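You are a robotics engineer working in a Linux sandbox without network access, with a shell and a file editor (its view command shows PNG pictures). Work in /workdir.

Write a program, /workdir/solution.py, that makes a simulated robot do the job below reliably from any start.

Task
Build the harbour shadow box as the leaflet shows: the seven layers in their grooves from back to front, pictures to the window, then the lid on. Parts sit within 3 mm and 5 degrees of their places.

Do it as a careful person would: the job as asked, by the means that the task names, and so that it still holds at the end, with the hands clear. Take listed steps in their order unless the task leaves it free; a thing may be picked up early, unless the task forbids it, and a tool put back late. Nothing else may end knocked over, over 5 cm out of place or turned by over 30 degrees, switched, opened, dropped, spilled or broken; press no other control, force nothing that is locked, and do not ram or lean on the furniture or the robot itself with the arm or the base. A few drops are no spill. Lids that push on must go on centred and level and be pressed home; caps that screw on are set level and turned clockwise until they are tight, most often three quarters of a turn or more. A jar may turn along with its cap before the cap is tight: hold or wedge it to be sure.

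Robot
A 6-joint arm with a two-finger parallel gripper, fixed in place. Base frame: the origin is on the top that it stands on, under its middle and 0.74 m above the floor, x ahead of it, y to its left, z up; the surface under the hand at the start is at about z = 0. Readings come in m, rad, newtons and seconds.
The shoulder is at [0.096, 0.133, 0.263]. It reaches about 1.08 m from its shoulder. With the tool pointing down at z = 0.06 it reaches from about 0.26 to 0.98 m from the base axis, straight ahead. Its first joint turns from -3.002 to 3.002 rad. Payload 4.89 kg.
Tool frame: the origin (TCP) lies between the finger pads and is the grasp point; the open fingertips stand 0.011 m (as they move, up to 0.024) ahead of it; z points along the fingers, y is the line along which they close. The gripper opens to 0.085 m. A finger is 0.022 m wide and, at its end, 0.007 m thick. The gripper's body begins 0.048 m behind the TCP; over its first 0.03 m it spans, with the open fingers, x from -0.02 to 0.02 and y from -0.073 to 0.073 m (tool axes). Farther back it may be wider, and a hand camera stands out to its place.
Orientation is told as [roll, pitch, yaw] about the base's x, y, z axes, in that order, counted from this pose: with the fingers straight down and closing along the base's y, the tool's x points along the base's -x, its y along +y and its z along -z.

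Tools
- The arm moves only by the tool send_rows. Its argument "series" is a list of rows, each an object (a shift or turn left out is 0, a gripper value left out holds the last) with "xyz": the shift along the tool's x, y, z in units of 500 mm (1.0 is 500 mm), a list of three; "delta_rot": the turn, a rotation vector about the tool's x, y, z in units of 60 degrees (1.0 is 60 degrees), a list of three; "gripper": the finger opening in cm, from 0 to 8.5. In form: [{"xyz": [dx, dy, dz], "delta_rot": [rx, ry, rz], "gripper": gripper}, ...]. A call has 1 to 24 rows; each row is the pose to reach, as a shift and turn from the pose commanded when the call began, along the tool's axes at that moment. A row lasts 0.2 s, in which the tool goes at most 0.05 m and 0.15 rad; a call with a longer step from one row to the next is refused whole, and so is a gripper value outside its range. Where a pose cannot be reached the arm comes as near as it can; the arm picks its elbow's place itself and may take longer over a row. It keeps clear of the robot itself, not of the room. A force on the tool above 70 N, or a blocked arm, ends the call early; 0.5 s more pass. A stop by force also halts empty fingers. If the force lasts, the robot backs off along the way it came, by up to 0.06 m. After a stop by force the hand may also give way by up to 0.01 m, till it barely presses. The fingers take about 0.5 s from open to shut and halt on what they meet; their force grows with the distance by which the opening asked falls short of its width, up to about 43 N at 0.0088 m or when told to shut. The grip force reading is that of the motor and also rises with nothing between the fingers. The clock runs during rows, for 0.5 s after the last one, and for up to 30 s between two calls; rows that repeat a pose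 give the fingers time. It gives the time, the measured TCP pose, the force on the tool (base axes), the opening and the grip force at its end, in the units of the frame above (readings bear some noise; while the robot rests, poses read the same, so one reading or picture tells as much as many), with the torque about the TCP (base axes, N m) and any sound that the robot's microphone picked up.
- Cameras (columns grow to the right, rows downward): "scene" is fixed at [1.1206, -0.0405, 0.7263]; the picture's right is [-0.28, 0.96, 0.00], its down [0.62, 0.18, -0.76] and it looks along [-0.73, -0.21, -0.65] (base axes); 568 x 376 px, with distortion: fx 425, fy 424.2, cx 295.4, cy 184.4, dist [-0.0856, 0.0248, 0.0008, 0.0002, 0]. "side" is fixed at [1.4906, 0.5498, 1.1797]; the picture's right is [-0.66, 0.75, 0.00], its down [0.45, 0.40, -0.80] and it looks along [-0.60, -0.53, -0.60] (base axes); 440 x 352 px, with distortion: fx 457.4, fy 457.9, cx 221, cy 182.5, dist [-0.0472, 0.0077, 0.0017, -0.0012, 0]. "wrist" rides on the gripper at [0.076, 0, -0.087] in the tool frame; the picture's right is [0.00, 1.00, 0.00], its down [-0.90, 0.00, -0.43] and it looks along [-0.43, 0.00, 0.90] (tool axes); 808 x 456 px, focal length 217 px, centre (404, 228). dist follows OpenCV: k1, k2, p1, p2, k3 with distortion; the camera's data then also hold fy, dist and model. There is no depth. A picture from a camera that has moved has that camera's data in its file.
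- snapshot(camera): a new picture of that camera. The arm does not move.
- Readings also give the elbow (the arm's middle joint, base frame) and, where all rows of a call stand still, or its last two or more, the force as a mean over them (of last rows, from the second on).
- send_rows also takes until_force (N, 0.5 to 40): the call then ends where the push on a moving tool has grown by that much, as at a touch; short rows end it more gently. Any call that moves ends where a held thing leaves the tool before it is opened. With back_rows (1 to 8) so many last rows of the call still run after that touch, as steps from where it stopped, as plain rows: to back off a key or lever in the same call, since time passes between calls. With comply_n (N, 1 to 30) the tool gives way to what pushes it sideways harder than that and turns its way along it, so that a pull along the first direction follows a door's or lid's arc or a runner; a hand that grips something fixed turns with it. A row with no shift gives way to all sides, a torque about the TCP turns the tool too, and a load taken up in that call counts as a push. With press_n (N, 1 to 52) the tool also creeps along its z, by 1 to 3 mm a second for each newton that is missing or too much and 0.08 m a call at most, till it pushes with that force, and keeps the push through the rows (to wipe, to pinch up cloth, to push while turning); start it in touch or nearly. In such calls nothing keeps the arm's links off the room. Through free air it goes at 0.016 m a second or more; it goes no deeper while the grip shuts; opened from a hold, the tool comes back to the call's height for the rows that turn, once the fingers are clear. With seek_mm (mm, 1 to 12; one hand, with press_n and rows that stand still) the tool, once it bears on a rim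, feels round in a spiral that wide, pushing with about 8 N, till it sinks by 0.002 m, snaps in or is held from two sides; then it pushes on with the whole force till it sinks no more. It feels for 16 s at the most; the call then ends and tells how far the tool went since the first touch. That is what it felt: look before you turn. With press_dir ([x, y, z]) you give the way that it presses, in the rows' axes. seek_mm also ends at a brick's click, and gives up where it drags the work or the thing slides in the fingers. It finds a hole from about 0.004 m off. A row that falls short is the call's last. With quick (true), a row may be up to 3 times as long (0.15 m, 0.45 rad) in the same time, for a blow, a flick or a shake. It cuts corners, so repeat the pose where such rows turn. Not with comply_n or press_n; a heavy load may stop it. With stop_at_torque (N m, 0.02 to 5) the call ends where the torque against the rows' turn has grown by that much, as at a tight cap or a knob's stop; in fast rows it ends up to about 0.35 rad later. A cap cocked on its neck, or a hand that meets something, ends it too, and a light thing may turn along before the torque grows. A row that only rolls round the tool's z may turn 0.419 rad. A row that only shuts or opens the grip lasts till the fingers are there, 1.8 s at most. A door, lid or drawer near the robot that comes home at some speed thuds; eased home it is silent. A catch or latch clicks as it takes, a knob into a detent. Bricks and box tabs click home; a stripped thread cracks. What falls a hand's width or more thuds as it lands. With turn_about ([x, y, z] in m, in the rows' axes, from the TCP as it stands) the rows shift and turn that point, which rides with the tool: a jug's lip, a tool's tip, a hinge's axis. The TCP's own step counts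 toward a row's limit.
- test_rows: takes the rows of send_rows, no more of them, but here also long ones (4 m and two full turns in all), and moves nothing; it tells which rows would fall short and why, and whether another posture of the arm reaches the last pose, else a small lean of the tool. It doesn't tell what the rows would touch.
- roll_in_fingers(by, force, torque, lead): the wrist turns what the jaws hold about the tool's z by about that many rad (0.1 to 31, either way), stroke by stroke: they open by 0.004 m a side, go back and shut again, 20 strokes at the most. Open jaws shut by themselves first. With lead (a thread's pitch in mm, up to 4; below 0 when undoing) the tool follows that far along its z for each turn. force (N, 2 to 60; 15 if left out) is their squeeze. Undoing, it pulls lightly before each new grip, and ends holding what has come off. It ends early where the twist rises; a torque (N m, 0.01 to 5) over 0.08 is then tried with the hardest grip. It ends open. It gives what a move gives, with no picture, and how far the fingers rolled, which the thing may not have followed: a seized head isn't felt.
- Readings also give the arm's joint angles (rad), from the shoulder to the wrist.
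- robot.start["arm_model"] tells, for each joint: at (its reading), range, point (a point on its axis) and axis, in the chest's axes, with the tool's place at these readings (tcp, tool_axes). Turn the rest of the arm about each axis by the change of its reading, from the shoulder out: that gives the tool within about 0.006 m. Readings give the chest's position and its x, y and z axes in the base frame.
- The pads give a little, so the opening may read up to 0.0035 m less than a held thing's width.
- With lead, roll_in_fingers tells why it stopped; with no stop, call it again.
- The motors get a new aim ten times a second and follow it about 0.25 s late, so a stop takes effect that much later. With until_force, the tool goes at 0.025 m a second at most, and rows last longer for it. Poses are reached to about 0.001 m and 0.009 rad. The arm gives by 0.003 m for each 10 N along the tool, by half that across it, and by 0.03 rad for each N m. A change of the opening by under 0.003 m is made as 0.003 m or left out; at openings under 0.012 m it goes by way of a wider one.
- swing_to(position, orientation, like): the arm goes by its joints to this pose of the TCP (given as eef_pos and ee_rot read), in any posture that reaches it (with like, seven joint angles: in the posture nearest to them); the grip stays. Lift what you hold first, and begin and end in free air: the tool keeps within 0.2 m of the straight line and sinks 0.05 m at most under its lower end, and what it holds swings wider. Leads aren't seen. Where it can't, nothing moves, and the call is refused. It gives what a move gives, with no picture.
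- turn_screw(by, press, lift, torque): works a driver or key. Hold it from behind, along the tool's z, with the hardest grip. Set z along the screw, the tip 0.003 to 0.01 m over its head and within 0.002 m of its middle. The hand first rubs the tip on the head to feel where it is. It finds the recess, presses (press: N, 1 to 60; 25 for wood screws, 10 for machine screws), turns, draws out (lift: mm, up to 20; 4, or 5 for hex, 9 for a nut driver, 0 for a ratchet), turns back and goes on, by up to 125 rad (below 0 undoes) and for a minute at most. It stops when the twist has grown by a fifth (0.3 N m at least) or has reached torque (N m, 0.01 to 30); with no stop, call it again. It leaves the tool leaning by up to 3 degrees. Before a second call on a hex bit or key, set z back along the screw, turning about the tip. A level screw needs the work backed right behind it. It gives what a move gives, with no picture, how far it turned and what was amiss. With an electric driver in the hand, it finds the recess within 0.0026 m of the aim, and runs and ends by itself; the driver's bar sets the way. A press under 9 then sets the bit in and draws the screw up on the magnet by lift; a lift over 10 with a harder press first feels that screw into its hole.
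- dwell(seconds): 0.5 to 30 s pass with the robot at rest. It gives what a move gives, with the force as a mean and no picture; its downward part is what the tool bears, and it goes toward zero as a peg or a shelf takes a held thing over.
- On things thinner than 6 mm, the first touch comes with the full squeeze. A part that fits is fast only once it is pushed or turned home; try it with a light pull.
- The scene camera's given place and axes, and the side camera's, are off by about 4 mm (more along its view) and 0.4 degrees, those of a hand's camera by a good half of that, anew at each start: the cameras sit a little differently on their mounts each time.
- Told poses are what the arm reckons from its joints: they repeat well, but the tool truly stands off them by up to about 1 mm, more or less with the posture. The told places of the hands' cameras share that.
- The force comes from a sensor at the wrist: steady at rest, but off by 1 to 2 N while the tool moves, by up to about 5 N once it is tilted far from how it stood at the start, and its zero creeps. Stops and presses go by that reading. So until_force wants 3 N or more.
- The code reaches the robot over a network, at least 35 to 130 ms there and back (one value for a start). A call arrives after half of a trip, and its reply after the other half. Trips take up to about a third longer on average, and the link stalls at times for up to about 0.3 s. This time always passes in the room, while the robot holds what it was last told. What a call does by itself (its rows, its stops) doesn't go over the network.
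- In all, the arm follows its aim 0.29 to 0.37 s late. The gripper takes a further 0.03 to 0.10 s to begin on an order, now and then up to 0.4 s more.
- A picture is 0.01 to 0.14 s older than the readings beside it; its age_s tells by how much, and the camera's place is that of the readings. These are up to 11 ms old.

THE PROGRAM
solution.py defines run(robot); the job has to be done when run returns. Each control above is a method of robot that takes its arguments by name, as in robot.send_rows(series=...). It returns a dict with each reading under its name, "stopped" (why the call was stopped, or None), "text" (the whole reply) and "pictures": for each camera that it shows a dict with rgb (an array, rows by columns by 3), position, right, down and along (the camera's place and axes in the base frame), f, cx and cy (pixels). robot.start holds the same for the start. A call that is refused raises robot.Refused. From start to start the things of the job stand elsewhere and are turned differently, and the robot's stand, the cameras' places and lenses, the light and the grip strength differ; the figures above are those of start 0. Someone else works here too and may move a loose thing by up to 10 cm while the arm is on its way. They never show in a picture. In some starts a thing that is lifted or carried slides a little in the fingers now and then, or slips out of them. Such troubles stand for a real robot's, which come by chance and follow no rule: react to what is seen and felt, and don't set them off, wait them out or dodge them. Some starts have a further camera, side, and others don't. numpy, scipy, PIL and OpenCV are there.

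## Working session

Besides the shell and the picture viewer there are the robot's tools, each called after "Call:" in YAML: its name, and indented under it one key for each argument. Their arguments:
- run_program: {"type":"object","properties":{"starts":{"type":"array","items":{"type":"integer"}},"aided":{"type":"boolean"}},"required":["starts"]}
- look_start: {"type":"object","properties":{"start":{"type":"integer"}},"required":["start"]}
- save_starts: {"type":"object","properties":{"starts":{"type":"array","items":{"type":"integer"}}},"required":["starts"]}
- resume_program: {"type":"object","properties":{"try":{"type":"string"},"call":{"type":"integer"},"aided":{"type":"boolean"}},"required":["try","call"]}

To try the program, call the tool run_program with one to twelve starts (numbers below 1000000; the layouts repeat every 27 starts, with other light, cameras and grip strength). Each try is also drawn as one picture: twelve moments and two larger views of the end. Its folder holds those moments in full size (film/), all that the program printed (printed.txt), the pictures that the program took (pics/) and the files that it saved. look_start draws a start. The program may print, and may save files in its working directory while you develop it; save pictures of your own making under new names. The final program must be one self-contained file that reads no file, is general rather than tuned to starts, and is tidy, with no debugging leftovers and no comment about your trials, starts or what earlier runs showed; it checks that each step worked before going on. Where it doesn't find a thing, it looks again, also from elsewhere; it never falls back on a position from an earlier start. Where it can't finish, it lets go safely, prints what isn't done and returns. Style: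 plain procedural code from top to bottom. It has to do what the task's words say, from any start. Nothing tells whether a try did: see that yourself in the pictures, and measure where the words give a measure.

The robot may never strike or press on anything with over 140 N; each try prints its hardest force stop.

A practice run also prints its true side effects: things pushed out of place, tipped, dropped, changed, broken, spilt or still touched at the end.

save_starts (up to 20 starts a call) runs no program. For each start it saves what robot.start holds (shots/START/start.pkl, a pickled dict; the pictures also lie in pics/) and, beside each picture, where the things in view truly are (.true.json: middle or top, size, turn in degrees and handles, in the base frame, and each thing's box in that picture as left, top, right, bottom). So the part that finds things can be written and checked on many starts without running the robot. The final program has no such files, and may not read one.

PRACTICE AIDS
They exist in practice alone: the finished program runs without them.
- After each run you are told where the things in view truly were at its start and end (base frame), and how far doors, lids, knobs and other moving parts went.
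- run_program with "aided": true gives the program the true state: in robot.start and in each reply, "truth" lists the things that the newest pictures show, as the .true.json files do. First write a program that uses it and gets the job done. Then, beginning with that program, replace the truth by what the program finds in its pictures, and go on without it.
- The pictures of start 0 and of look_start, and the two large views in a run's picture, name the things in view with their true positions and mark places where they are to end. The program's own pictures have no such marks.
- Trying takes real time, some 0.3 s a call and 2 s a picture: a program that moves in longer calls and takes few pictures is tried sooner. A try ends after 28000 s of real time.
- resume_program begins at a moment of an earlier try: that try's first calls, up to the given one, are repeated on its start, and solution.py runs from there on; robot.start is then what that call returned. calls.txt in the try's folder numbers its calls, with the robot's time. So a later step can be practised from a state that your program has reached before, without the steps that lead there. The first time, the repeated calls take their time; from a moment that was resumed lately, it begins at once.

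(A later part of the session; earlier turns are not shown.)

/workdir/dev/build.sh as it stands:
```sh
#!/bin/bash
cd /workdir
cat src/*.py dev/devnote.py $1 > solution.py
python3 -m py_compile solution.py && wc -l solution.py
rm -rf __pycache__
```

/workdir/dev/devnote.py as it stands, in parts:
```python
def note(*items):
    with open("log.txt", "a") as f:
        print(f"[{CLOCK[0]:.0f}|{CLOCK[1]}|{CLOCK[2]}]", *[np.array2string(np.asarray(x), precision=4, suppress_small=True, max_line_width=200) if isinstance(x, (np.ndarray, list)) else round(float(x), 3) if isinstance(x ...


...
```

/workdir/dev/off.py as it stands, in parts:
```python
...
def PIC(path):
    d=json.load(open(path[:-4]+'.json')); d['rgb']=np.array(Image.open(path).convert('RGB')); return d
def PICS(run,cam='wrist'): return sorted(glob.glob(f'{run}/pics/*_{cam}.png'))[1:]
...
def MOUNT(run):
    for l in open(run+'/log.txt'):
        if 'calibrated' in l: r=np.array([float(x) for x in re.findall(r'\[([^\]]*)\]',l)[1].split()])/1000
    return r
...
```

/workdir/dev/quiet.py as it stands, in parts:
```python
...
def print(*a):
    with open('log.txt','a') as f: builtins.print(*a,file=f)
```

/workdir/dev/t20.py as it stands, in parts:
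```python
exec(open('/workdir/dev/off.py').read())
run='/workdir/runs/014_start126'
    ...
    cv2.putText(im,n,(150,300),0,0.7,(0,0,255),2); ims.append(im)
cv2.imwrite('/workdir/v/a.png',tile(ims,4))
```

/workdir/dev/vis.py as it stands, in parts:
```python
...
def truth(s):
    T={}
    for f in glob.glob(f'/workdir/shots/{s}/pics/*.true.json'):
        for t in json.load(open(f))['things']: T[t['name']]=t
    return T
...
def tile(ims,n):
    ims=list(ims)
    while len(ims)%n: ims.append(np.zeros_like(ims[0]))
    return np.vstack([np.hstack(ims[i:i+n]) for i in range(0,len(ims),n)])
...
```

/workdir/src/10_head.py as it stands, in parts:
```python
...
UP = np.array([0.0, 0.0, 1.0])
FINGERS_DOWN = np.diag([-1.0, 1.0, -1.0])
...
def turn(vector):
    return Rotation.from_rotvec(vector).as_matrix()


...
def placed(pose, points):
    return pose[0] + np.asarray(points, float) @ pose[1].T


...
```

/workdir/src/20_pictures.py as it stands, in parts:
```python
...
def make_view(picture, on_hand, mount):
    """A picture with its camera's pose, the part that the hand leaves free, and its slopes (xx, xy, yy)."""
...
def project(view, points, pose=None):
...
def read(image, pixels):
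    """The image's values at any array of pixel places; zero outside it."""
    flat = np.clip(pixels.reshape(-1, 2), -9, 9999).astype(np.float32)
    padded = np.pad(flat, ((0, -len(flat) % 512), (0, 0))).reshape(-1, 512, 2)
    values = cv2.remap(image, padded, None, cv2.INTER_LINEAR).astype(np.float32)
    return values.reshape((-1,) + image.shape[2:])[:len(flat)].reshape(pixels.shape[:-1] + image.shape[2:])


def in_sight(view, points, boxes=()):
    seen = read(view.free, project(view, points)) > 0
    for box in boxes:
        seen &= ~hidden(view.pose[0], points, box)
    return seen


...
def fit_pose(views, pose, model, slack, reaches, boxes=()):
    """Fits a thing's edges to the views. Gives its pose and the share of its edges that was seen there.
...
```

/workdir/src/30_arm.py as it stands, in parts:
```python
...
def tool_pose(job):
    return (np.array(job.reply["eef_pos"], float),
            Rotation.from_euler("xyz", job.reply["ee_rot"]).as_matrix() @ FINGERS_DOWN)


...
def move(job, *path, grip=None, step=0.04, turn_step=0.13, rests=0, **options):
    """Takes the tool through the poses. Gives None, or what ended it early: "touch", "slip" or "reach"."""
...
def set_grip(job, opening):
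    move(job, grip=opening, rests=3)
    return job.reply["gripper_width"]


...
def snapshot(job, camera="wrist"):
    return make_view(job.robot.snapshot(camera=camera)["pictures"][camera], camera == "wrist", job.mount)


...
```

Call:
run_program:
  starts: [0,1,2,3,4,5,6,7,8,9]
  aided: true

```text
start 0: the program ran to its end; ended at 101 s after 68 calls; force stops 0; side effects: none; picture: runs/015_start0/film.png
truly, at the start (base frame, m): sun layer middle [0.254, -0.426, 0.066], turned -180.0 degrees; cloud layer middle [0.704, -0.261, 0.066], turned -180.0 degrees; cliff layer middle [0.704, -0.421, 0.066], turned -180.0 degrees; boat layer middle [0.254, -0.301, 0.066], turned -180.0 degrees; whale layer middle [0.704, -0.181, 0.066], turned -180.0 degrees; surf layer middle [0.254, -0.364, 0.066], turned -180.0 degrees; kelp layer middle [0.704, -0.341, 0.066], turned -180.0 degrees; shadow box lid middle [0.254, -0.2, 0.027], turned -180.0 degrees; shadow box case middle [0.479, -0.255, 0.078], turned -180.0 degrees
truly, at the end (base frame, m): sun layer middle [0.254, -0.392, 0.07], turned -180.0 degrees; cloud layer middle [0.704, -0.3, 0.063], turned -180.0 degrees; cliff layer middle [0.704, -0.421, 0.066], turned -180.0 degrees; boat layer middle [0.254, -0.301, 0.066], turned -180.0 degrees; whale layer middle [0.704, -0.181, 0.066], turned -180.0 degrees; surf layer middle [0.254, -0.36, 0.066], turned -180.0 degrees; kelp layer middle [0.704, -0.342, 0.066], turned -180.0 degrees; shadow box lid middle [0.254, -0.2, 0.027], turned -180.0 degrees; shadow box case middle [0.479, -0.255, 0.078], turned -180.0 degrees
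sun ([0.254, -0.392, 0.07], -180.0, 125, [0.023, 0.117])
cloud ([0.704, -0.3, 0.063], -180.0, 43, [0.024, 0.103])

start 1: the program ran to its end; ended at 107 s after 68 calls; force stops 0; side effects: none; picture: runs/015_start1/film.png
truly, at the start (base frame, m): sun layer middle [0.254, -0.426, 0.066], turned -180.0 degrees; cloud layer middle [0.704, -0.261, 0.066], turned -180.0 degrees; cliff layer middle [0.704, -0.421, 0.066], turned -180.0 degrees; boat layer middle [0.254, -0.301, 0.066], turned -180.0 degrees; whale layer middle [0.704, -0.181, 0.066], turned -180.0 degrees; surf layer middle [0.254, -0.364, 0.066], turned -180.0 degrees; kelp layer middle [0.704, -0.341, 0.066], turned -180.0 degrees; shadow box lid middle [0.254, -0.2, 0.027], turned -180.0 degrees; shadow box case middle [0.479, -0.255, 0.078], turned -180.0 degrees
truly, at the end (base frame, m): sun layer middle [0.356, -0.331, 0.064], turned -176.0 degrees; cloud layer middle [0.705, -0.3, 0.063], turned -180.0 degrees; cliff layer middle [0.704, -0.421, 0.066], turned -180.0 degrees; boat layer middle [0.254, -0.301, 0.066], turned -180.0 degrees; whale layer middle [0.704, -0.181, 0.066], turned -180.0 degrees; surf layer middle [0.254, -0.364, 0.066], turned -180.0 degrees; kelp layer middle [0.704, -0.342, 0.066], turned -180.0 degrees; shadow box lid middle [0.254, -0.2, 0.027], turned -180.0 degrees; shadow box case middle [0.479, -0.255, 0.078], turned -180.0 degrees
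sun ([0.356, -0.331, 0.064], -176.0, 105, [0.009, 0.12])
cloud ([0.705, -0.3, 0.063], -180.0, 43, [0.024, 0.103])

start 2: the program ran to its end; ended at 104 s after 68 calls; force stops 0; side effects: none; picture: runs/015_start2/film.png
truly, at the start (base frame, m): sun layer middle [0.204, -0.376, 0.066], turned -180.0 degrees; cloud layer middle [0.654, -0.211, 0.066], turned -180.0 degrees; cliff layer middle [0.654, -0.371, 0.066], turned -180.0 degrees; boat layer middle [0.204, -0.251, 0.066], turned -180.0 degrees; whale layer middle [0.654, -0.131, 0.066], turned -180.0 degrees; surf layer middle [0.204, -0.314, 0.066], turned -180.0 degrees; kelp layer middle [0.654, -0.291, 0.066], turned -180.0 degrees; shadow box lid middle [0.204, -0.15, 0.027], turned -180.0 degrees; shadow box case middle [0.429, -0.205, 0.078], turned -180.0 degrees; shadow box project board middle [0.429, -0.245, 0.013], turned -180.0 degrees; shadow box leaflet middle [0.445, -0.527, 0.133], turned 180.0 degrees
truly, at the end (base frame, m): sun layer middle [0.253, -0.326, 0.064], turned -177.0 degrees; cloud layer middle [0.757, -0.143, 0.061], turned 20.0 degrees; cliff layer middle [0.654, -0.371, 0.066], turned -180.0 degrees; boat layer middle [0.204, -0.251, 0.066], turned -180.0 degrees; whale layer middle [0.654, -0.127, 0.066], turned -180.0 degrees; surf layer middle [0.204, -0.31, 0.066], turned -180.0 degrees; kelp layer middle [0.654, -0.291, 0.066], turned -180.0 degrees; shadow box lid middle [0.204, -0.15, 0.027], turned -180.0 degrees; shadow box case middle [0.429, -0.205, 0.078], turned -180.0 degrees
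sun ([0.253, -0.326, 0.064], -177.0, 105, [0.009, 0.12])
cloud ([0.757, -0.143, 0.061], 20.0, 115, [0.0, 0.121])

start 3: the program ran to its end; ended at 99 s after 68 calls; force stops 0; side effects: none; picture: runs/015_start3/film.png
truly, at the start (base frame, m): sun layer middle [0.255, -0.427, 0.066], turned -180.0 degrees; cloud layer middle [0.705, -0.262, 0.066], turned -180.0 degrees; cliff layer middle [0.705, -0.422, 0.066], turned -180.0 degrees; boat layer middle [0.255, -0.302, 0.066], turned -180.0 degrees; whale layer middle [0.705, -0.182, 0.066], turned 180.0 degrees; surf layer middle [0.255, -0.365, 0.066], turned -180.0 degrees; kelp layer middle [0.705, -0.342, 0.066], turned -180.0 degrees; shadow box lid middle [0.255, -0.2, 0.027], turned -180.0 degrees; shadow box leaflet middle [0.475, -0.566, 0.133], turned 179.0 degrees; shadow box case middle [0.48, -0.255, 0.078], turned -180.0 degrees; shadow box project board middle [0.48, -0.295, 0.013], turned -180.0 degrees
truly, at the end (base frame, m): sun layer middle [0.255, -0.473, 0.061], turned 180.0 degrees; cloud layer middle [0.705, -0.219, 0.063], turned -180.0 degrees; cliff layer middle [0.705, -0.422, 0.066], turned -180.0 degrees; boat layer middle [0.255, -0.302, 0.066], turned -180.0 degrees; whale layer middle [0.705, -0.178, 0.066], turned -180.0 degrees; surf layer middle [0.255, -0.365, 0.066], turned -180.0 degrees; kelp layer middle [0.705, -0.342, 0.066], turned -180.0 degrees; shadow box lid middle [0.255, -0.2, 0.027], turned -180.0 degrees; shadow box case middle [0.48, -0.255, 0.078], turned -180.0 degrees
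sun ([0.255, -0.473, 0.061], 180.0, 38, [0.025, 0.098])
cloud ([0.705, -0.219, 0.063], -180.0, 137, [0.024, 0.103])

start 4: the program ran to its end; ended at 102 s after 68 calls; force stops 0; side effects: none; picture: runs/015_start4/film.png
truly, at the start (base frame, m): sun layer middle [0.255, -0.426, 0.066], turned -180.0 degrees; cloud layer middle [0.705, -0.261, 0.066], turned -180.0 degrees; cliff layer middle [0.705, -0.421, 0.066], turned -180.0 degrees; boat layer middle [0.255, -0.301, 0.066], turned -180.0 degrees; whale layer middle [0.705, -0.181, 0.066], turned 180.0 degrees; surf layer middle [0.255, -0.364, 0.066], turned -180.0 degrees; kelp layer middle [0.705, -0.341, 0.066], turned -180.0 degrees; shadow box lid middle [0.255, -0.2, 0.027], turned -180.0 degrees; shadow box case middle [0.48, -0.255, 0.078], turned -180.0 degrees; shadow box project board middle [0.48, -0.295, 0.013], turned -180.0 degrees
truly, at the end (base frame, m): sun layer middle [0.255, -0.474, 0.052], turned -180.0 degrees; cloud layer middle [0.705, -0.301, 0.063], turned -180.0 degrees; cliff layer middle [0.705, -0.421, 0.066], turned -180.0 degrees; boat layer middle [0.255, -0.301, 0.066], turned -180.0 degrees; whale layer middle [0.705, -0.182, 0.066], turned -180.0 degrees; surf layer middle [0.255, -0.364, 0.066], turned -180.0 degrees; kelp layer middle [0.705, -0.343, 0.066], turned -180.0 degrees; shadow box lid middle [0.255, -0.2, 0.027], turned -180.0 degrees; shadow box case middle [0.48, -0.255, 0.078], turned -180.0 degrees
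sun ([0.255, -0.474, 0.052], -180.0, 29, [0.024, 0.081])
cloud ([0.705, -0.301, 0.063], -180.0, 43, [0.024, 0.103])

start 5: the program ran to its end; ended at 101 s after 68 calls; force stops 0; side effects: none; picture: runs/015_start5/film.png
truly, at the start (base frame, m): sun layer middle [0.204, -0.376, 0.066], turned -180.0 degrees; cloud layer middle [0.654, -0.211, 0.066], turned -180.0 degrees; cliff layer middle [0.654, -0.371, 0.066], turned -180.0 degrees; boat layer middle [0.204, -0.251, 0.066], turned -180.0 degrees; whale layer middle [0.654, -0.131, 0.066], turned -180.0 degrees; surf layer middle [0.204, -0.314, 0.066], turned -180.0 degrees; kelp layer middle [0.654, -0.291, 0.066], turned -180.0 degrees; shadow box lid middle [0.204, -0.15, 0.027], turned -180.0 degrees; shadow box case middle [0.429, -0.205, 0.078], turned -180.0 degrees; shadow box project board middle [0.429, -0.245, 0.013], turned -180.0 degrees
truly, at the end (base frame, m): sun layer middle [0.205, -0.342, 0.07], turned -180.0 degrees; cloud layer middle [0.656, -0.25, 0.063], turned -180.0 degrees; cliff layer middle [0.654, -0.371, 0.066], turned -180.0 degrees; boat layer middle [0.204, -0.251, 0.066], turned -180.0 degrees; whale layer middle [0.654, -0.131, 0.066], turned -180.0 degrees; surf layer middle [0.204, -0.31, 0.066], turned -180.0 degrees; kelp layer middle [0.654, -0.292, 0.066], turned -180.0 degrees; shadow box lid middle [0.204, -0.15, 0.027], turned -180.0 degrees; shadow box case middle [0.429, -0.205, 0.078], turned -180.0 degrees
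sun ([0.205, -0.342, 0.07], -180.0, 125, [0.023, 0.117])
cloud ([0.656, -0.25, 0.063], -180.0, 43, [0.024, 0.103])

start 6: the program ran to its end; ended at 102 s after 68 calls; force stops 0; side effects: none; picture: runs/015_start6/film.png
truly, at the start (base frame, m): sun layer middle [0.205, -0.376, 0.066], turned -180.0 degrees; cloud layer middle [0.655, -0.211, 0.066], turned -180.0 degrees; cliff layer middle [0.655, -0.371, 0.066], turned -180.0 degrees; boat layer middle [0.205, -0.251, 0.066], turned -180.0 degrees; whale layer middle [0.655, -0.132, 0.066], turned 180.0 degrees; surf layer middle [0.205, -0.314, 0.066], turned -180.0 degrees; kelp layer middle [0.655, -0.292, 0.066], turned -180.0 degrees; shadow box lid middle [0.205, -0.15, 0.027], turned -180.0 degrees; shadow box case middle [0.43, -0.205, 0.078], turned -180.0 degrees; shadow box project board middle [0.43, -0.245, 0.013], turned -180.0 degrees; shadow box leaflet middle [0.477, -0.514, 0.133], turned -180.0 degrees
truly, at the end (base frame, m): sun layer middle [0.205, -0.372, 0.026], turned 179.0 degrees; cloud layer middle [0.733, -0.141, 0.065], turned 22.0 degrees; cliff layer middle [0.655, -0.372, 0.066], turned 180.0 degrees; boat layer middle [0.205, -0.252, 0.066], turned 180.0 degrees; whale layer middle [0.655, -0.128, 0.066], turned 180.0 degrees; surf layer middle [0.205, -0.311, 0.066], turned 180.0 degrees; kelp layer middle [0.655, -0.292, 0.066], turned 180.0 degrees; shadow box lid middle [0.205, -0.15, 0.027], turned 180.0 degrees; shadow box case middle [0.43, -0.205, 0.078], turned 180.0 degrees
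sun ([0.205, -0.372, 0.026], 179.0, 180, [0.025, 0.027])
cloud ([0.733, -0.141, 0.065], 22.0, 103, [0.009, 0.12])

start 7: the program ran to its end; ended at 97 s after 68 calls; force stops 0; side effects: none; picture: runs/015_start7/film.png
truly, at the start (base frame, m): sun layer middle [0.255, -0.426, 0.066], turned -180.0 degrees; cloud layer middle [0.705, -0.261, 0.066], turned -180.0 degrees; cliff layer middle [0.705, -0.421, 0.066], turned -180.0 degrees; boat layer middle [0.255, -0.301, 0.066], turned -180.0 degrees; whale layer middle [0.705, -0.181, 0.066], turned 180.0 degrees; surf layer middle [0.255, -0.364, 0.066], turned -180.0 degrees; kelp layer middle [0.705, -0.341, 0.066], turned -180.0 degrees; shadow box lid middle [0.255, -0.2, 0.027], turned -180.0 degrees; shadow box case middle [0.48, -0.255, 0.078], turned -180.0 degrees; shadow box project board middle [0.48, -0.295, 0.013], turned -180.0 degrees
truly, at the end (base frame, m): sun layer middle [0.255, -0.422, 0.026], turned 180.0 degrees; cloud layer middle [0.716, -0.27, 0.026], turned -179.0 degrees; cliff layer middle [0.705, -0.421, 0.066], turned 180.0 degrees; boat layer middle [0.255, -0.301, 0.066], turned 180.0 degrees; whale layer middle [0.705, -0.182, 0.066], turned 180.0 degrees; surf layer middle [0.255, -0.361, 0.066], turned 180.0 degrees; kelp layer middle [0.705, -0.342, 0.066], turned 180.0 degrees; shadow box lid middle [0.255, -0.2, 0.027], turned 180.0 degrees; shadow box case middle [0.48, -0.255, 0.078], turned 180.0 degrees
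sun ([0.255, -0.422, 0.026], 180.0, 180, [0.025, 0.027])
cloud ([0.716, -0.27, 0.026], -179.0, 0, [0.025, 0.027])

start 8: the program ran to its end; ended at 98 s after 68 calls; force stops 0; side effects: none; picture: runs/015_start8/film.png
truly, at the start (base frame, m): sun layer middle [0.255, -0.426, 0.066], turned -180.0 degrees; cloud layer middle [0.705, -0.261, 0.066], turned -180.0 degrees; cliff layer middle [0.705, -0.421, 0.066], turned -180.0 degrees; boat layer middle [0.255, -0.301, 0.066], turned -180.0 degrees; whale layer middle [0.705, -0.181, 0.066], turned 180.0 degrees; surf layer middle [0.255, -0.364, 0.066], turned -180.0 degrees; kelp layer middle [0.705, -0.341, 0.066], turned -180.0 degrees; shadow box lid middle [0.255, -0.2, 0.027], turned -180.0 degrees; shadow box case middle [0.48, -0.255, 0.078], turned -180.0 degrees; shadow box project board middle [0.48, -0.295, 0.013], turned -180.0 degrees; shadow box leaflet middle [0.528, -0.565, 0.133], turned -179.0 degrees
truly, at the end (base frame, m): sun layer middle [0.255, -0.421, 0.026], turned 180.0 degrees; cloud layer middle [0.703, -0.239, 0.026], turned -180.0 degrees; cliff layer middle [0.705, -0.421, 0.066], turned -180.0 degrees; boat layer middle [0.255, -0.301, 0.066], turned -180.0 degrees; whale layer middle [0.705, -0.178, 0.066], turned -180.0 degrees; surf layer middle [0.255, -0.361, 0.066], turned -180.0 degrees; kelp layer middle [0.705, -0.341, 0.066], turned -180.0 degrees; shadow box lid middle [0.255, -0.2, 0.027], turned -180.0 degrees; shadow box case middle [0.48, -0.255, 0.078], turned -180.0 degrees
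sun ([0.255, -0.421, 0.026], 180.0, 180, [0.025, 0.027])
cloud ([0.703, -0.239, 0.026], -180.0, 180, [0.025, 0.027])

start 9: the program ran to its end; ended at 104 s after 68 calls; force stops 0; side effects: none; picture: runs/015_start9/film.png
truly, at the start (base frame, m): sun layer middle [0.254, -0.426, 0.066], turned -180.0 degrees; cloud layer middle [0.704, -0.261, 0.066], turned -180.0 degrees; cliff layer middle [0.704, -0.421, 0.066], turned -180.0 degrees; boat layer middle [0.254, -0.301, 0.066], turned -180.0 degrees; whale layer middle [0.704, -0.181, 0.066], turned -180.0 degrees; surf layer middle [0.254, -0.364, 0.066], turned -180.0 degrees; kelp layer middle [0.704, -0.341, 0.066], turned -180.0 degrees; shadow box lid middle [0.254, -0.2, 0.027], turned -180.0 degrees; shadow box leaflet middle [0.465, -0.569, 0.133], turned -178.0 degrees; shadow box case middle [0.479, -0.255, 0.078], turned -180.0 degrees
truly, at the end (base frame, m): sun layer middle [0.255, -0.421, 0.026], turned -180.0 degrees; cloud layer middle [0.693, -0.279, 0.026], turned -180.0 degrees; cliff layer middle [0.704, -0.421, 0.066], turned -180.0 degrees; boat layer middle [0.254, -0.301, 0.066], turned -180.0 degrees; whale layer middle [0.704, -0.181, 0.066], turned -180.0 degrees; surf layer middle [0.254, -0.36, 0.066], turned -180.0 degrees; kelp layer middle [0.704, -0.341, 0.066], turned -180.0 degrees; shadow box lid middle [0.254, -0.2, 0.027], turned -180.0 degrees; shadow box case middle [0.479, -0.255, 0.078], turned -180.0 degrees
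sun ([0.255, -0.421, 0.026], -180.0, 180, [0.025, 0.027])
cloud ([0.693, -0.279, 0.026], -180.0, 0, [0.025, 0.027])
```

```bash
cd /workdir; ls runs/015_start3/pics | tail -8; ls runs/015_start3/film; cat > dev/t21.py <<'E'
exec(open('/workdir/dev/off.py').read())
ims=[]
for s in (0,1,2,3,4,6):
    run=f'/workdir/runs/015_start{s}'
    ps=PICS(run)
    vs=[make_view(PIC(p),True,MOUNT(run)) for p in ps[-9:]]
    for k in (0,4):
        im=vs[k].rgb[:330,130:680,::-1].copy(); cv2.putText(im,str(s),(10,30),0,1,(0,0,255),2); ims.append(im)
cv2.imwrite('/workdir/v/a.png',tile(ims,4)[::1])
E
python3 dev/t21.py
```

```text
077_wrist.json
077_wrist.png
079_wrist.json
079_wrist.png
080_scene.json
080_scene.png
081_scene.json
081_scene.png
00_0s.png
01_8s.png
02_16s.png
03_30s.png
04_36s.png
05_60s.png
06_67s.png
07_80s.png
08_85s.png
09_97s.png
10_99s.png
11_99s.png
```

View /workdir/v/a.png

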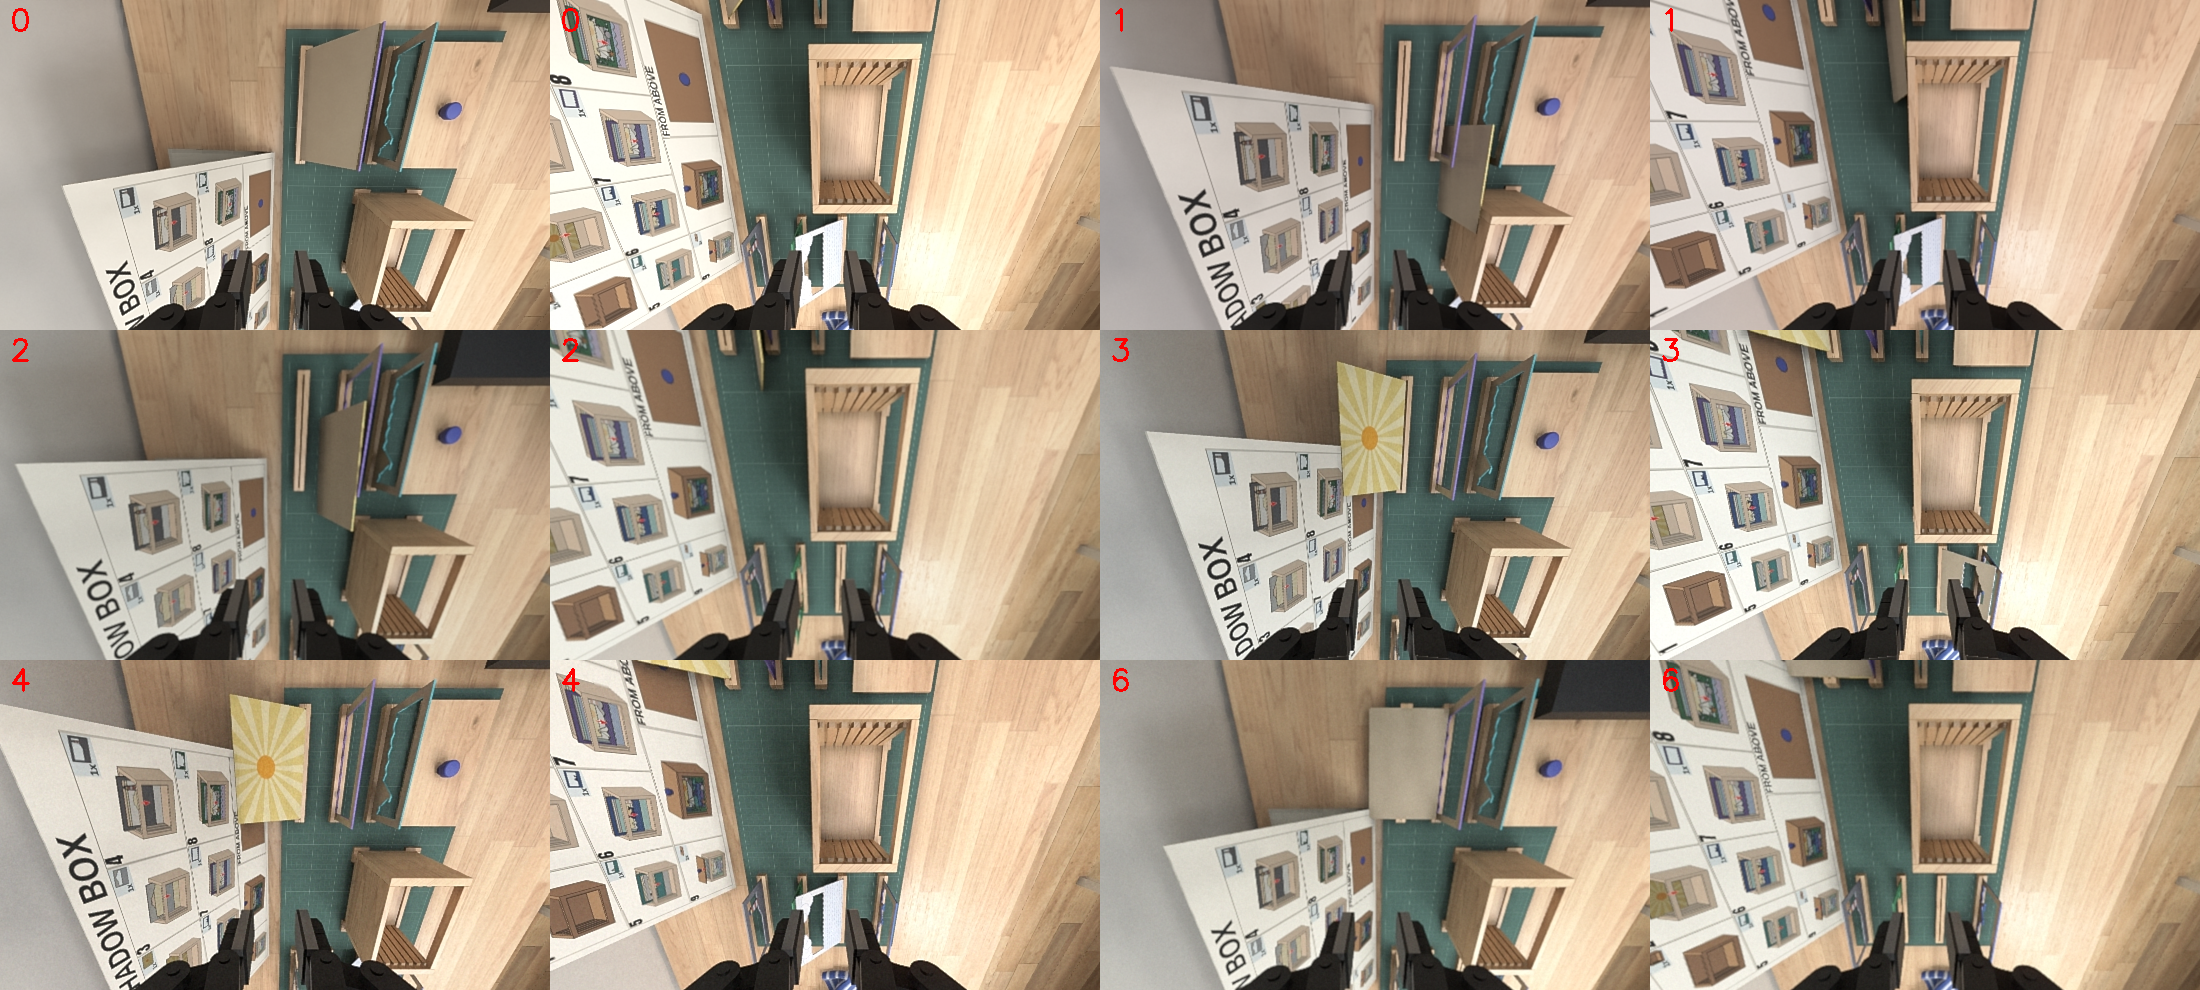

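```bash
cd /workdir; cat > dev/t22.py <<'E'
exec(open('/workdir/dev/off.py').read())
def TP(c,yaw,tilt):
    R=turn(UP*np.radians(yaw))@turn([np.radians(tilt),0,0])
    return np.array(c,float),np.stack([-R[:,0],R[:,2],R[:,1]],1)
ims=[]
for run,c,yaw,tilt in (('015_start7',[0.716,-0.27,0.026],-179,0),('015_start9',[0.693,-0.279,0.026],-180,0),('014_start125',[0.704,-0.405,0.026],-180,0),('014_start127',[0.705,-0.402,0.026],180,180),('014_start124',[0.655,-0.07,0.014],180,192),('014_start131',[0.705,-0.304,0.026],180,0)):
    run='/workdir/runs/'+run; p=TP(c,yaw,tilt)
    vs=[make_view(PIC(q),True,MOUNT(run)) for q in PICS(run)[-9:]]
    p,sh=fit_pose(vs,p,layer_model,[.003,.003,.003,.03,.03,.03],(4,2,1.5))
    u,w=np.meshgrid(np.arange(-0.08,0.08,0.0004),np.arange(0.06,-0.06,-0.0004))
    pts=placed(p,np.stack([u,0*u,w],-1))
    v=max(vs,key=lambda v:in_sight(v,pts[::10,::10]).mean()/np.linalg.norm(v.pose[0]-p[0]))
    im=read(v.rgb,project(v,pts)).astype(np.uint8)[:,:,::-1].copy()
    for x in range(0,400,25): im[::5,x]=(0,0,255)
    for y in range(0,300,25): im[y,::5]=(0,0,255)
    print(p[0],sh); ims.append(im)
cv2.imwrite('/workdir/v/a.png',tile(ims,3))
import vis
for s in range(27):
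    T=vis.truth(s); 
    if 'shadow box leaflet' in T:
        t=T['shadow box leaflet']; c=np.array(T['shadow box case']['centre']); print(s,np.array(t['centre'])*1000-c*1000,t['size'],t['yaw'],t['tilt'],t['foot_top_z'])
print(set(k for s in range(27) for k in vis.truth(s)))
E
python3 dev/t22.py
```

```text
[ 0.72 -0.27  0.03] 0.9716157205240175
[ 0.69 -0.28  0.03] 0.9363449691991786
[ 0.71 -0.4   0.03] 0.9276672694394213
[ 0.7  -0.4   0.03] 0.745945945945946
[ 0.66 -0.07  0.01] 0.8306595365418895
[ 0.71 -0.3   0.02] 0.9538188277087034
2 [  16. -322.   55.] [0.42, 0.193, 0.265] 180.0 0 [0.0, 0.265]
3 [  -5. -311.   55.] [0.42, 0.193, 0.265] 179.0 0 [0.0, 0.265]
6 [  47. -309.   55.] [0.42, 0.193, 0.265] -180.0 0 [0.0, 0.265]
8 [  48. -310.   55.] [0.42, 0.193, 0.265] -179.0 0 [0.0, 0.265]
9 [ -14. -314.   55.] [0.42, 0.193, 0.265] -178.0 0 [0.0, 0.265]
10 [ -41. -313.   55.] [0.42, 0.193, 0.265] 178.0 0 [0.0, 0.265]
11 [  13. -315.   55.] [0.42, 0.193, 0.265] -178.0 0 [0.0, 0.265]
12 [  26. -314.   55.] [0.42, 0.193, 0.265] -178.0 0 [0.0, 0.265]
14 [  -5. -321.   55.] [0.42, 0.193, 0.265] 180.0 0 [0.0, 0.265]
15 [  41. -312.   55.] [0.42, 0.193, 0.265] 178.0 0 [0.0, 0.265]
16 [ -44. -310.   55.] [0.42, 0.193, 0.265] -179.0 0 [0.0, 0.265]Traceback (most recent call last):
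  File "/workdir/dev/t22.py", line 22, in <module>
    t=T['shadow box leaflet']; c=np.array(T['shadow box case']['centre']); print(s,np.array(t['centre'])*1000-c*1000,t['size'],t['yaw'],t['tilt'],t['foot_top_z'])
                                          ~^^^^^^^^^^^^^^^^^^^
KeyError: 'shadow box case'
```

View /workdir/v/a.png

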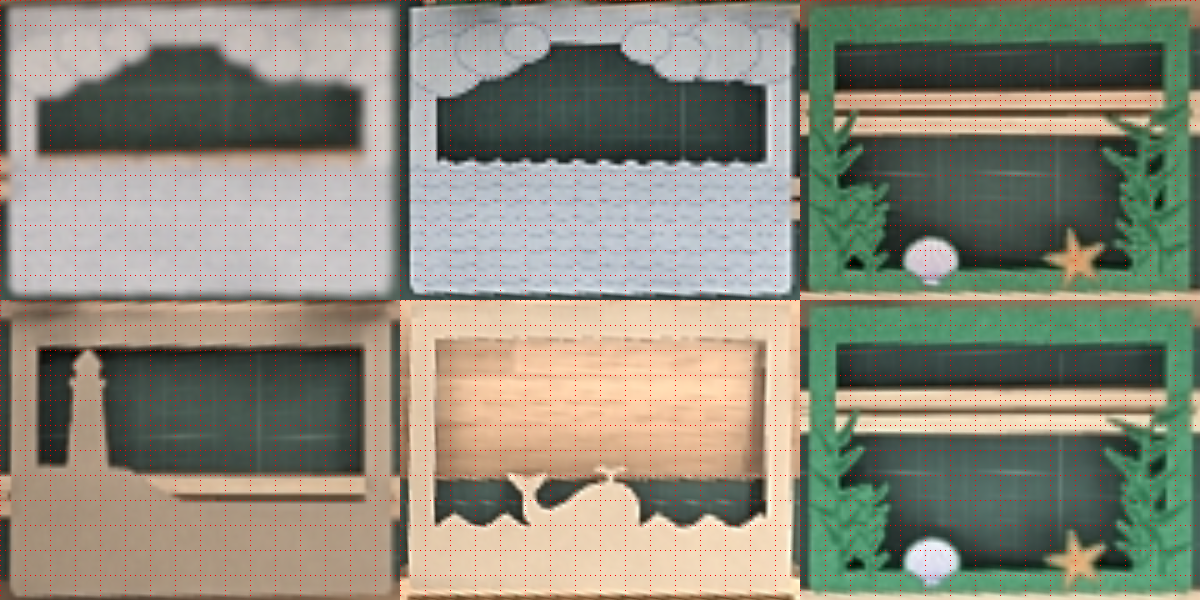

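```bash
cd /workdir; cat > dev/x4.py <<'E'


def _run(robot):
    job = SimpleNamespace(robot=robot, reply=robot.start, mount=np.zeros(6))
    job.aim = tool_pose(job)
    set_grip(job, 0.02)
    for yaw in (0.28, 0.28 - np.pi / 2, 0.28 - np.pi):
        move(job, (np.array([0.80, -0.13, 0.36]), turn(UP * yaw) @ FINGERS_DOWN), rests=2)
        note("TOOL", *tool_pose(job)[0], yaw)
        snapshot(job, "scene")
E
dev/build.sh dev/x4.py
```

```text
1081 solution.py
```

Call:
run_program:
  starts: [0]
  aided: true

```text
start 0: the program ran to its end; ended at 12 s after 7 calls; force stops 0; side effects: none; picture: runs/016_start0/film.png
truly, at the start (base frame, m): sun layer middle [0.254, -0.426, 0.066], turned -180.0 degrees; cloud layer middle [0.704, -0.261, 0.066], turned -180.0 degrees; cliff layer middle [0.704, -0.421, 0.066], turned -180.0 degrees; boat layer middle [0.254, -0.301, 0.066], turned -180.0 degrees; whale layer middle [0.704, -0.181, 0.066], turned -180.0 degrees; surf layer middle [0.254, -0.364, 0.066], turned -180.0 degrees; kelp layer middle [0.704, -0.341, 0.066], turned -180.0 degrees; shadow box lid middle [0.254, -0.2, 0.027], turned -180.0 degrees; shadow box case middle [0.479, -0.255, 0.078], turned -180.0 degrees
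truly, at the end (base frame, m): sun layer middle [0.254, -0.426, 0.066], turned -180.0 degrees; cloud layer middle [0.704, -0.261, 0.066], turned -180.0 degrees; cliff layer middle [0.704, -0.421, 0.066], turned -180.0 degrees; boat layer middle [0.254, -0.301, 0.066], turned -180.0 degrees; whale layer middle [0.704, -0.181, 0.066], turned -180.0 degrees; surf layer middle [0.254, -0.364, 0.066], turned -180.0 degrees; kelp layer middle [0.704, -0.341, 0.066], turned -180.0 degrees; shadow box lid middle [0.254, -0.2, 0.027], turned -180.0 degrees; cotton cloth middle [1.018, -0.247, 0.019], its own corners [[1.13, -0.319, 0.015], [1.094, -0.222, 0.001], [1.086, -0.113, 0.001], [0.912, -0.293, 0.001]], 31% lying open
```

```bash
cd /workdir; cat > dev/t23.py <<'E'
exec(open('/workdir/dev/off.py').read())
run='/workdir/runs/016_start0'
ims=[]
for p,yaw in zip(PICS(run,'scene'),(0.28,0.28-np.pi/2,0.28-np.pi)):
    v=make_view(PIC(p),False,np.zeros(6))
    a=turn(UP*0.28)
    u,w=np.meshgrid(np.arange(-0.13,0.13,0.0006),np.arange(0.26,-0.04,-0.0006))
    pts=np.array([0.8,-0.13,0.36])+u[...,None]*a[:,1]+w[...,None]*UP
    im=read(v.rgb,project(v,pts)); im=(255*(im/255)**0.55).astype(np.uint8)[:,:,::-1].copy()
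    for x in np.arange(-0.12,0.13,0.02): im[::6,int((x+0.13)/0.0006)]=(0,0,255)
    for z in np.arange(0.24,-0.04,-0.02): im[int((0.26-z)/0.0006),::6]=(0,0,255) if abs(z)>1e-6 else (255,0,0)
    ims.append(im)
cv2.imwrite('/workdir/v/a.png',tile(ims,3))
E
python3 dev/t23.py
```

```text
(no output)
```

View /workdir/v/a.png

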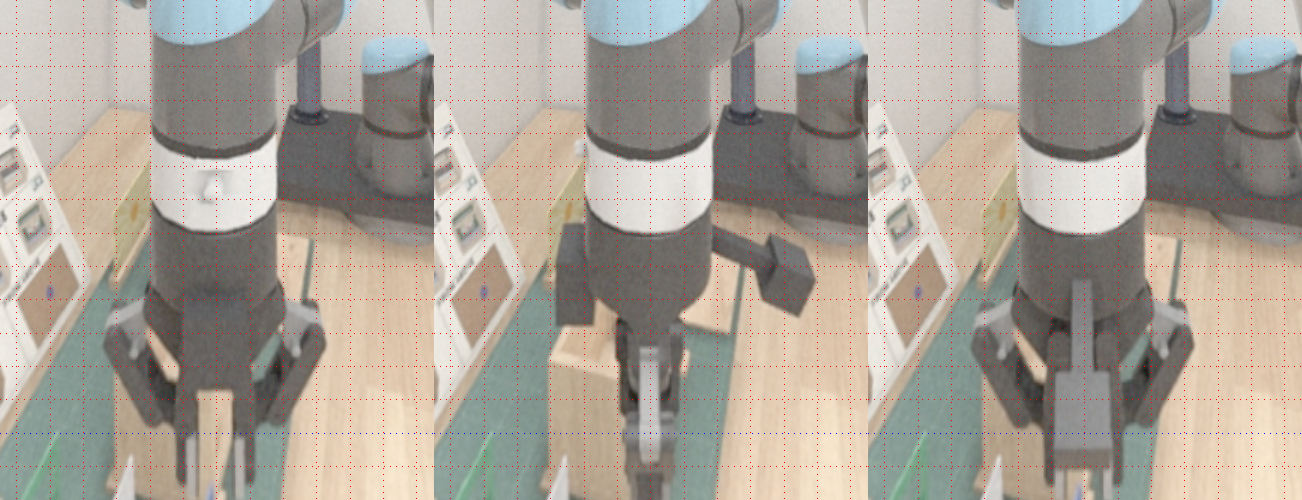

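```bash
cd /workdir; for s in 0 1 2 3 4 5 6 7 8 9; do grep "SELF DROP" runs/015_start$s/log.txt | awk '{printf "%s ",$NF}'; echo -n "| "; done; echo; grep -v " lid " runs/015_start2/log.txt | cut -c1-170 | head -40; python3 -c "
import cv2,glob,numpy as np
fs=sorted(glob.glob('runs/015_start2/film/*.png'))[5:9]; print(fs)
cv2.imwrite('v/a.png',np.hstack([cv2.resize(cv2.imread(f),None,fx=.6,fy=.6) for f in fs]))"
```

```text
3 2 | 8 2 | 6 8 | 3 0 | 2 3 | 0 2 | 3 8 | 2 2 | 3 3 | 2 3 | 
[11|10|5] case first [ 0.4274 -0.2064  0.1494] 0.001 0.957
[28|18|9] calibrated [ 2.3628 -0.4923  3.4537 -1.557  -0.3486 -0.0819] [ 0.4289 -0.2042  0.1464] 0.0 0.97
[49|36|18] window 0.582 mat [ 0.43  -0.245  0.009] [0.325 0.155]
[49|36|18] standing [ 0.6543 -0.13    0.0667] 0.001 0.922 [0.3575 0.5964 1.1199] [0.4751 0.4896 0.5016]
[49|36|18] standing [ 0.2038 -0.2514  0.066 ] -0.001 0.872 [0.2579 0.6302 0.7823] [0.4231 0.4271 0.429 ]
[49|36|18] standing [ 0.6542 -0.292   0.0654] -0.001 0.859 [0.3258 0.6641 0.5836] [0.4344 0.5391 0.511 ]
[49|36|18] standing [ 0.654  -0.2098  0.0669] 0.006 0.855 [0.8643 1.0052 1.2303] [0.4118 0.4271 0.4164]
[49|36|18] standing [ 0.2043 -0.3143  0.0662] -0.001 0.848 [0.4163 0.4115 0.836 ] [0.5271 0.5469 0.8013]
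[49|36|18] standing [ 0.6542 -0.3708  0.0665] -0.007 0.824 [0.4932 0.5729 0.7319] None
[49|36|18] standing [ 0.2042 -0.3756  0.0657] -0.002 0.785 [0.7421 0.7839 0.6278] None
[49|36|18] standing [ 0.4331 -0.1319  0.0518] 0.005 0.566 None [0.4118 0.6042 0.6814]
[49|36|18] standing [ 0.7234 -0.2122  0.0654] 1.572 0.565 [0.3914 0.5495 0.612 ] None
[49|36|18] [[0.74 0.72 0.65 0.39 0.18 0.54 0.67]
 [0.79 0.84 0.75 0.21 0.43 0.79 0.54]
 [0.68 0.7  0.57 0.45 0.71 0.82 0.23]
 [0.58 0.18 0.38 0.72 0.76 0.6  0.61]
 [0.9  0.64 0.47 0.82 0.64 0.32 0.85]
 [0.72 0.5  0.3  0.74 0.74 0.57 0.62]
 [0.33 0.64 0.66 0.72 0.72 0.72 0.72]
 [0.91 0.72 0.59 0.73 0.84 0.8  0.6 ]
 [0.88 0.73 0.56 0.77 0.87 0.79 0.6 ]]
[49|36|18] FIRST SURVEY ENDS
[70|41|18] SELF DROP row 6
[83|47|18] SELF DROP row 8
[104|66|27] SECOND SURVEY ENDS
[104|67|28] TRUE {'name': 'sun layer', 'centre': [0.253, -0.326, 0.064], 'size': [0.152, 0.114, 0.002], 'yaw': -177.0, 'tilt': 105, 'foot_top_z': [0.009, 0.12]}
[104|68|29] TRUE {'name': 'cloud layer', 'centre': [0.757, -0.143, 0.061], 'size': [0.152, 0.114, 0.002], 'yaw': 20.0, 'tilt': 115, 'foot_top_z': [0.0, 0.121]}
['runs/015_start2/film/05_62s.png', 'runs/015_start2/film/06_67s.png', 'runs/015_start2/film/07_83s.png', 'runs/015_start2/film/08_89s.png']
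```

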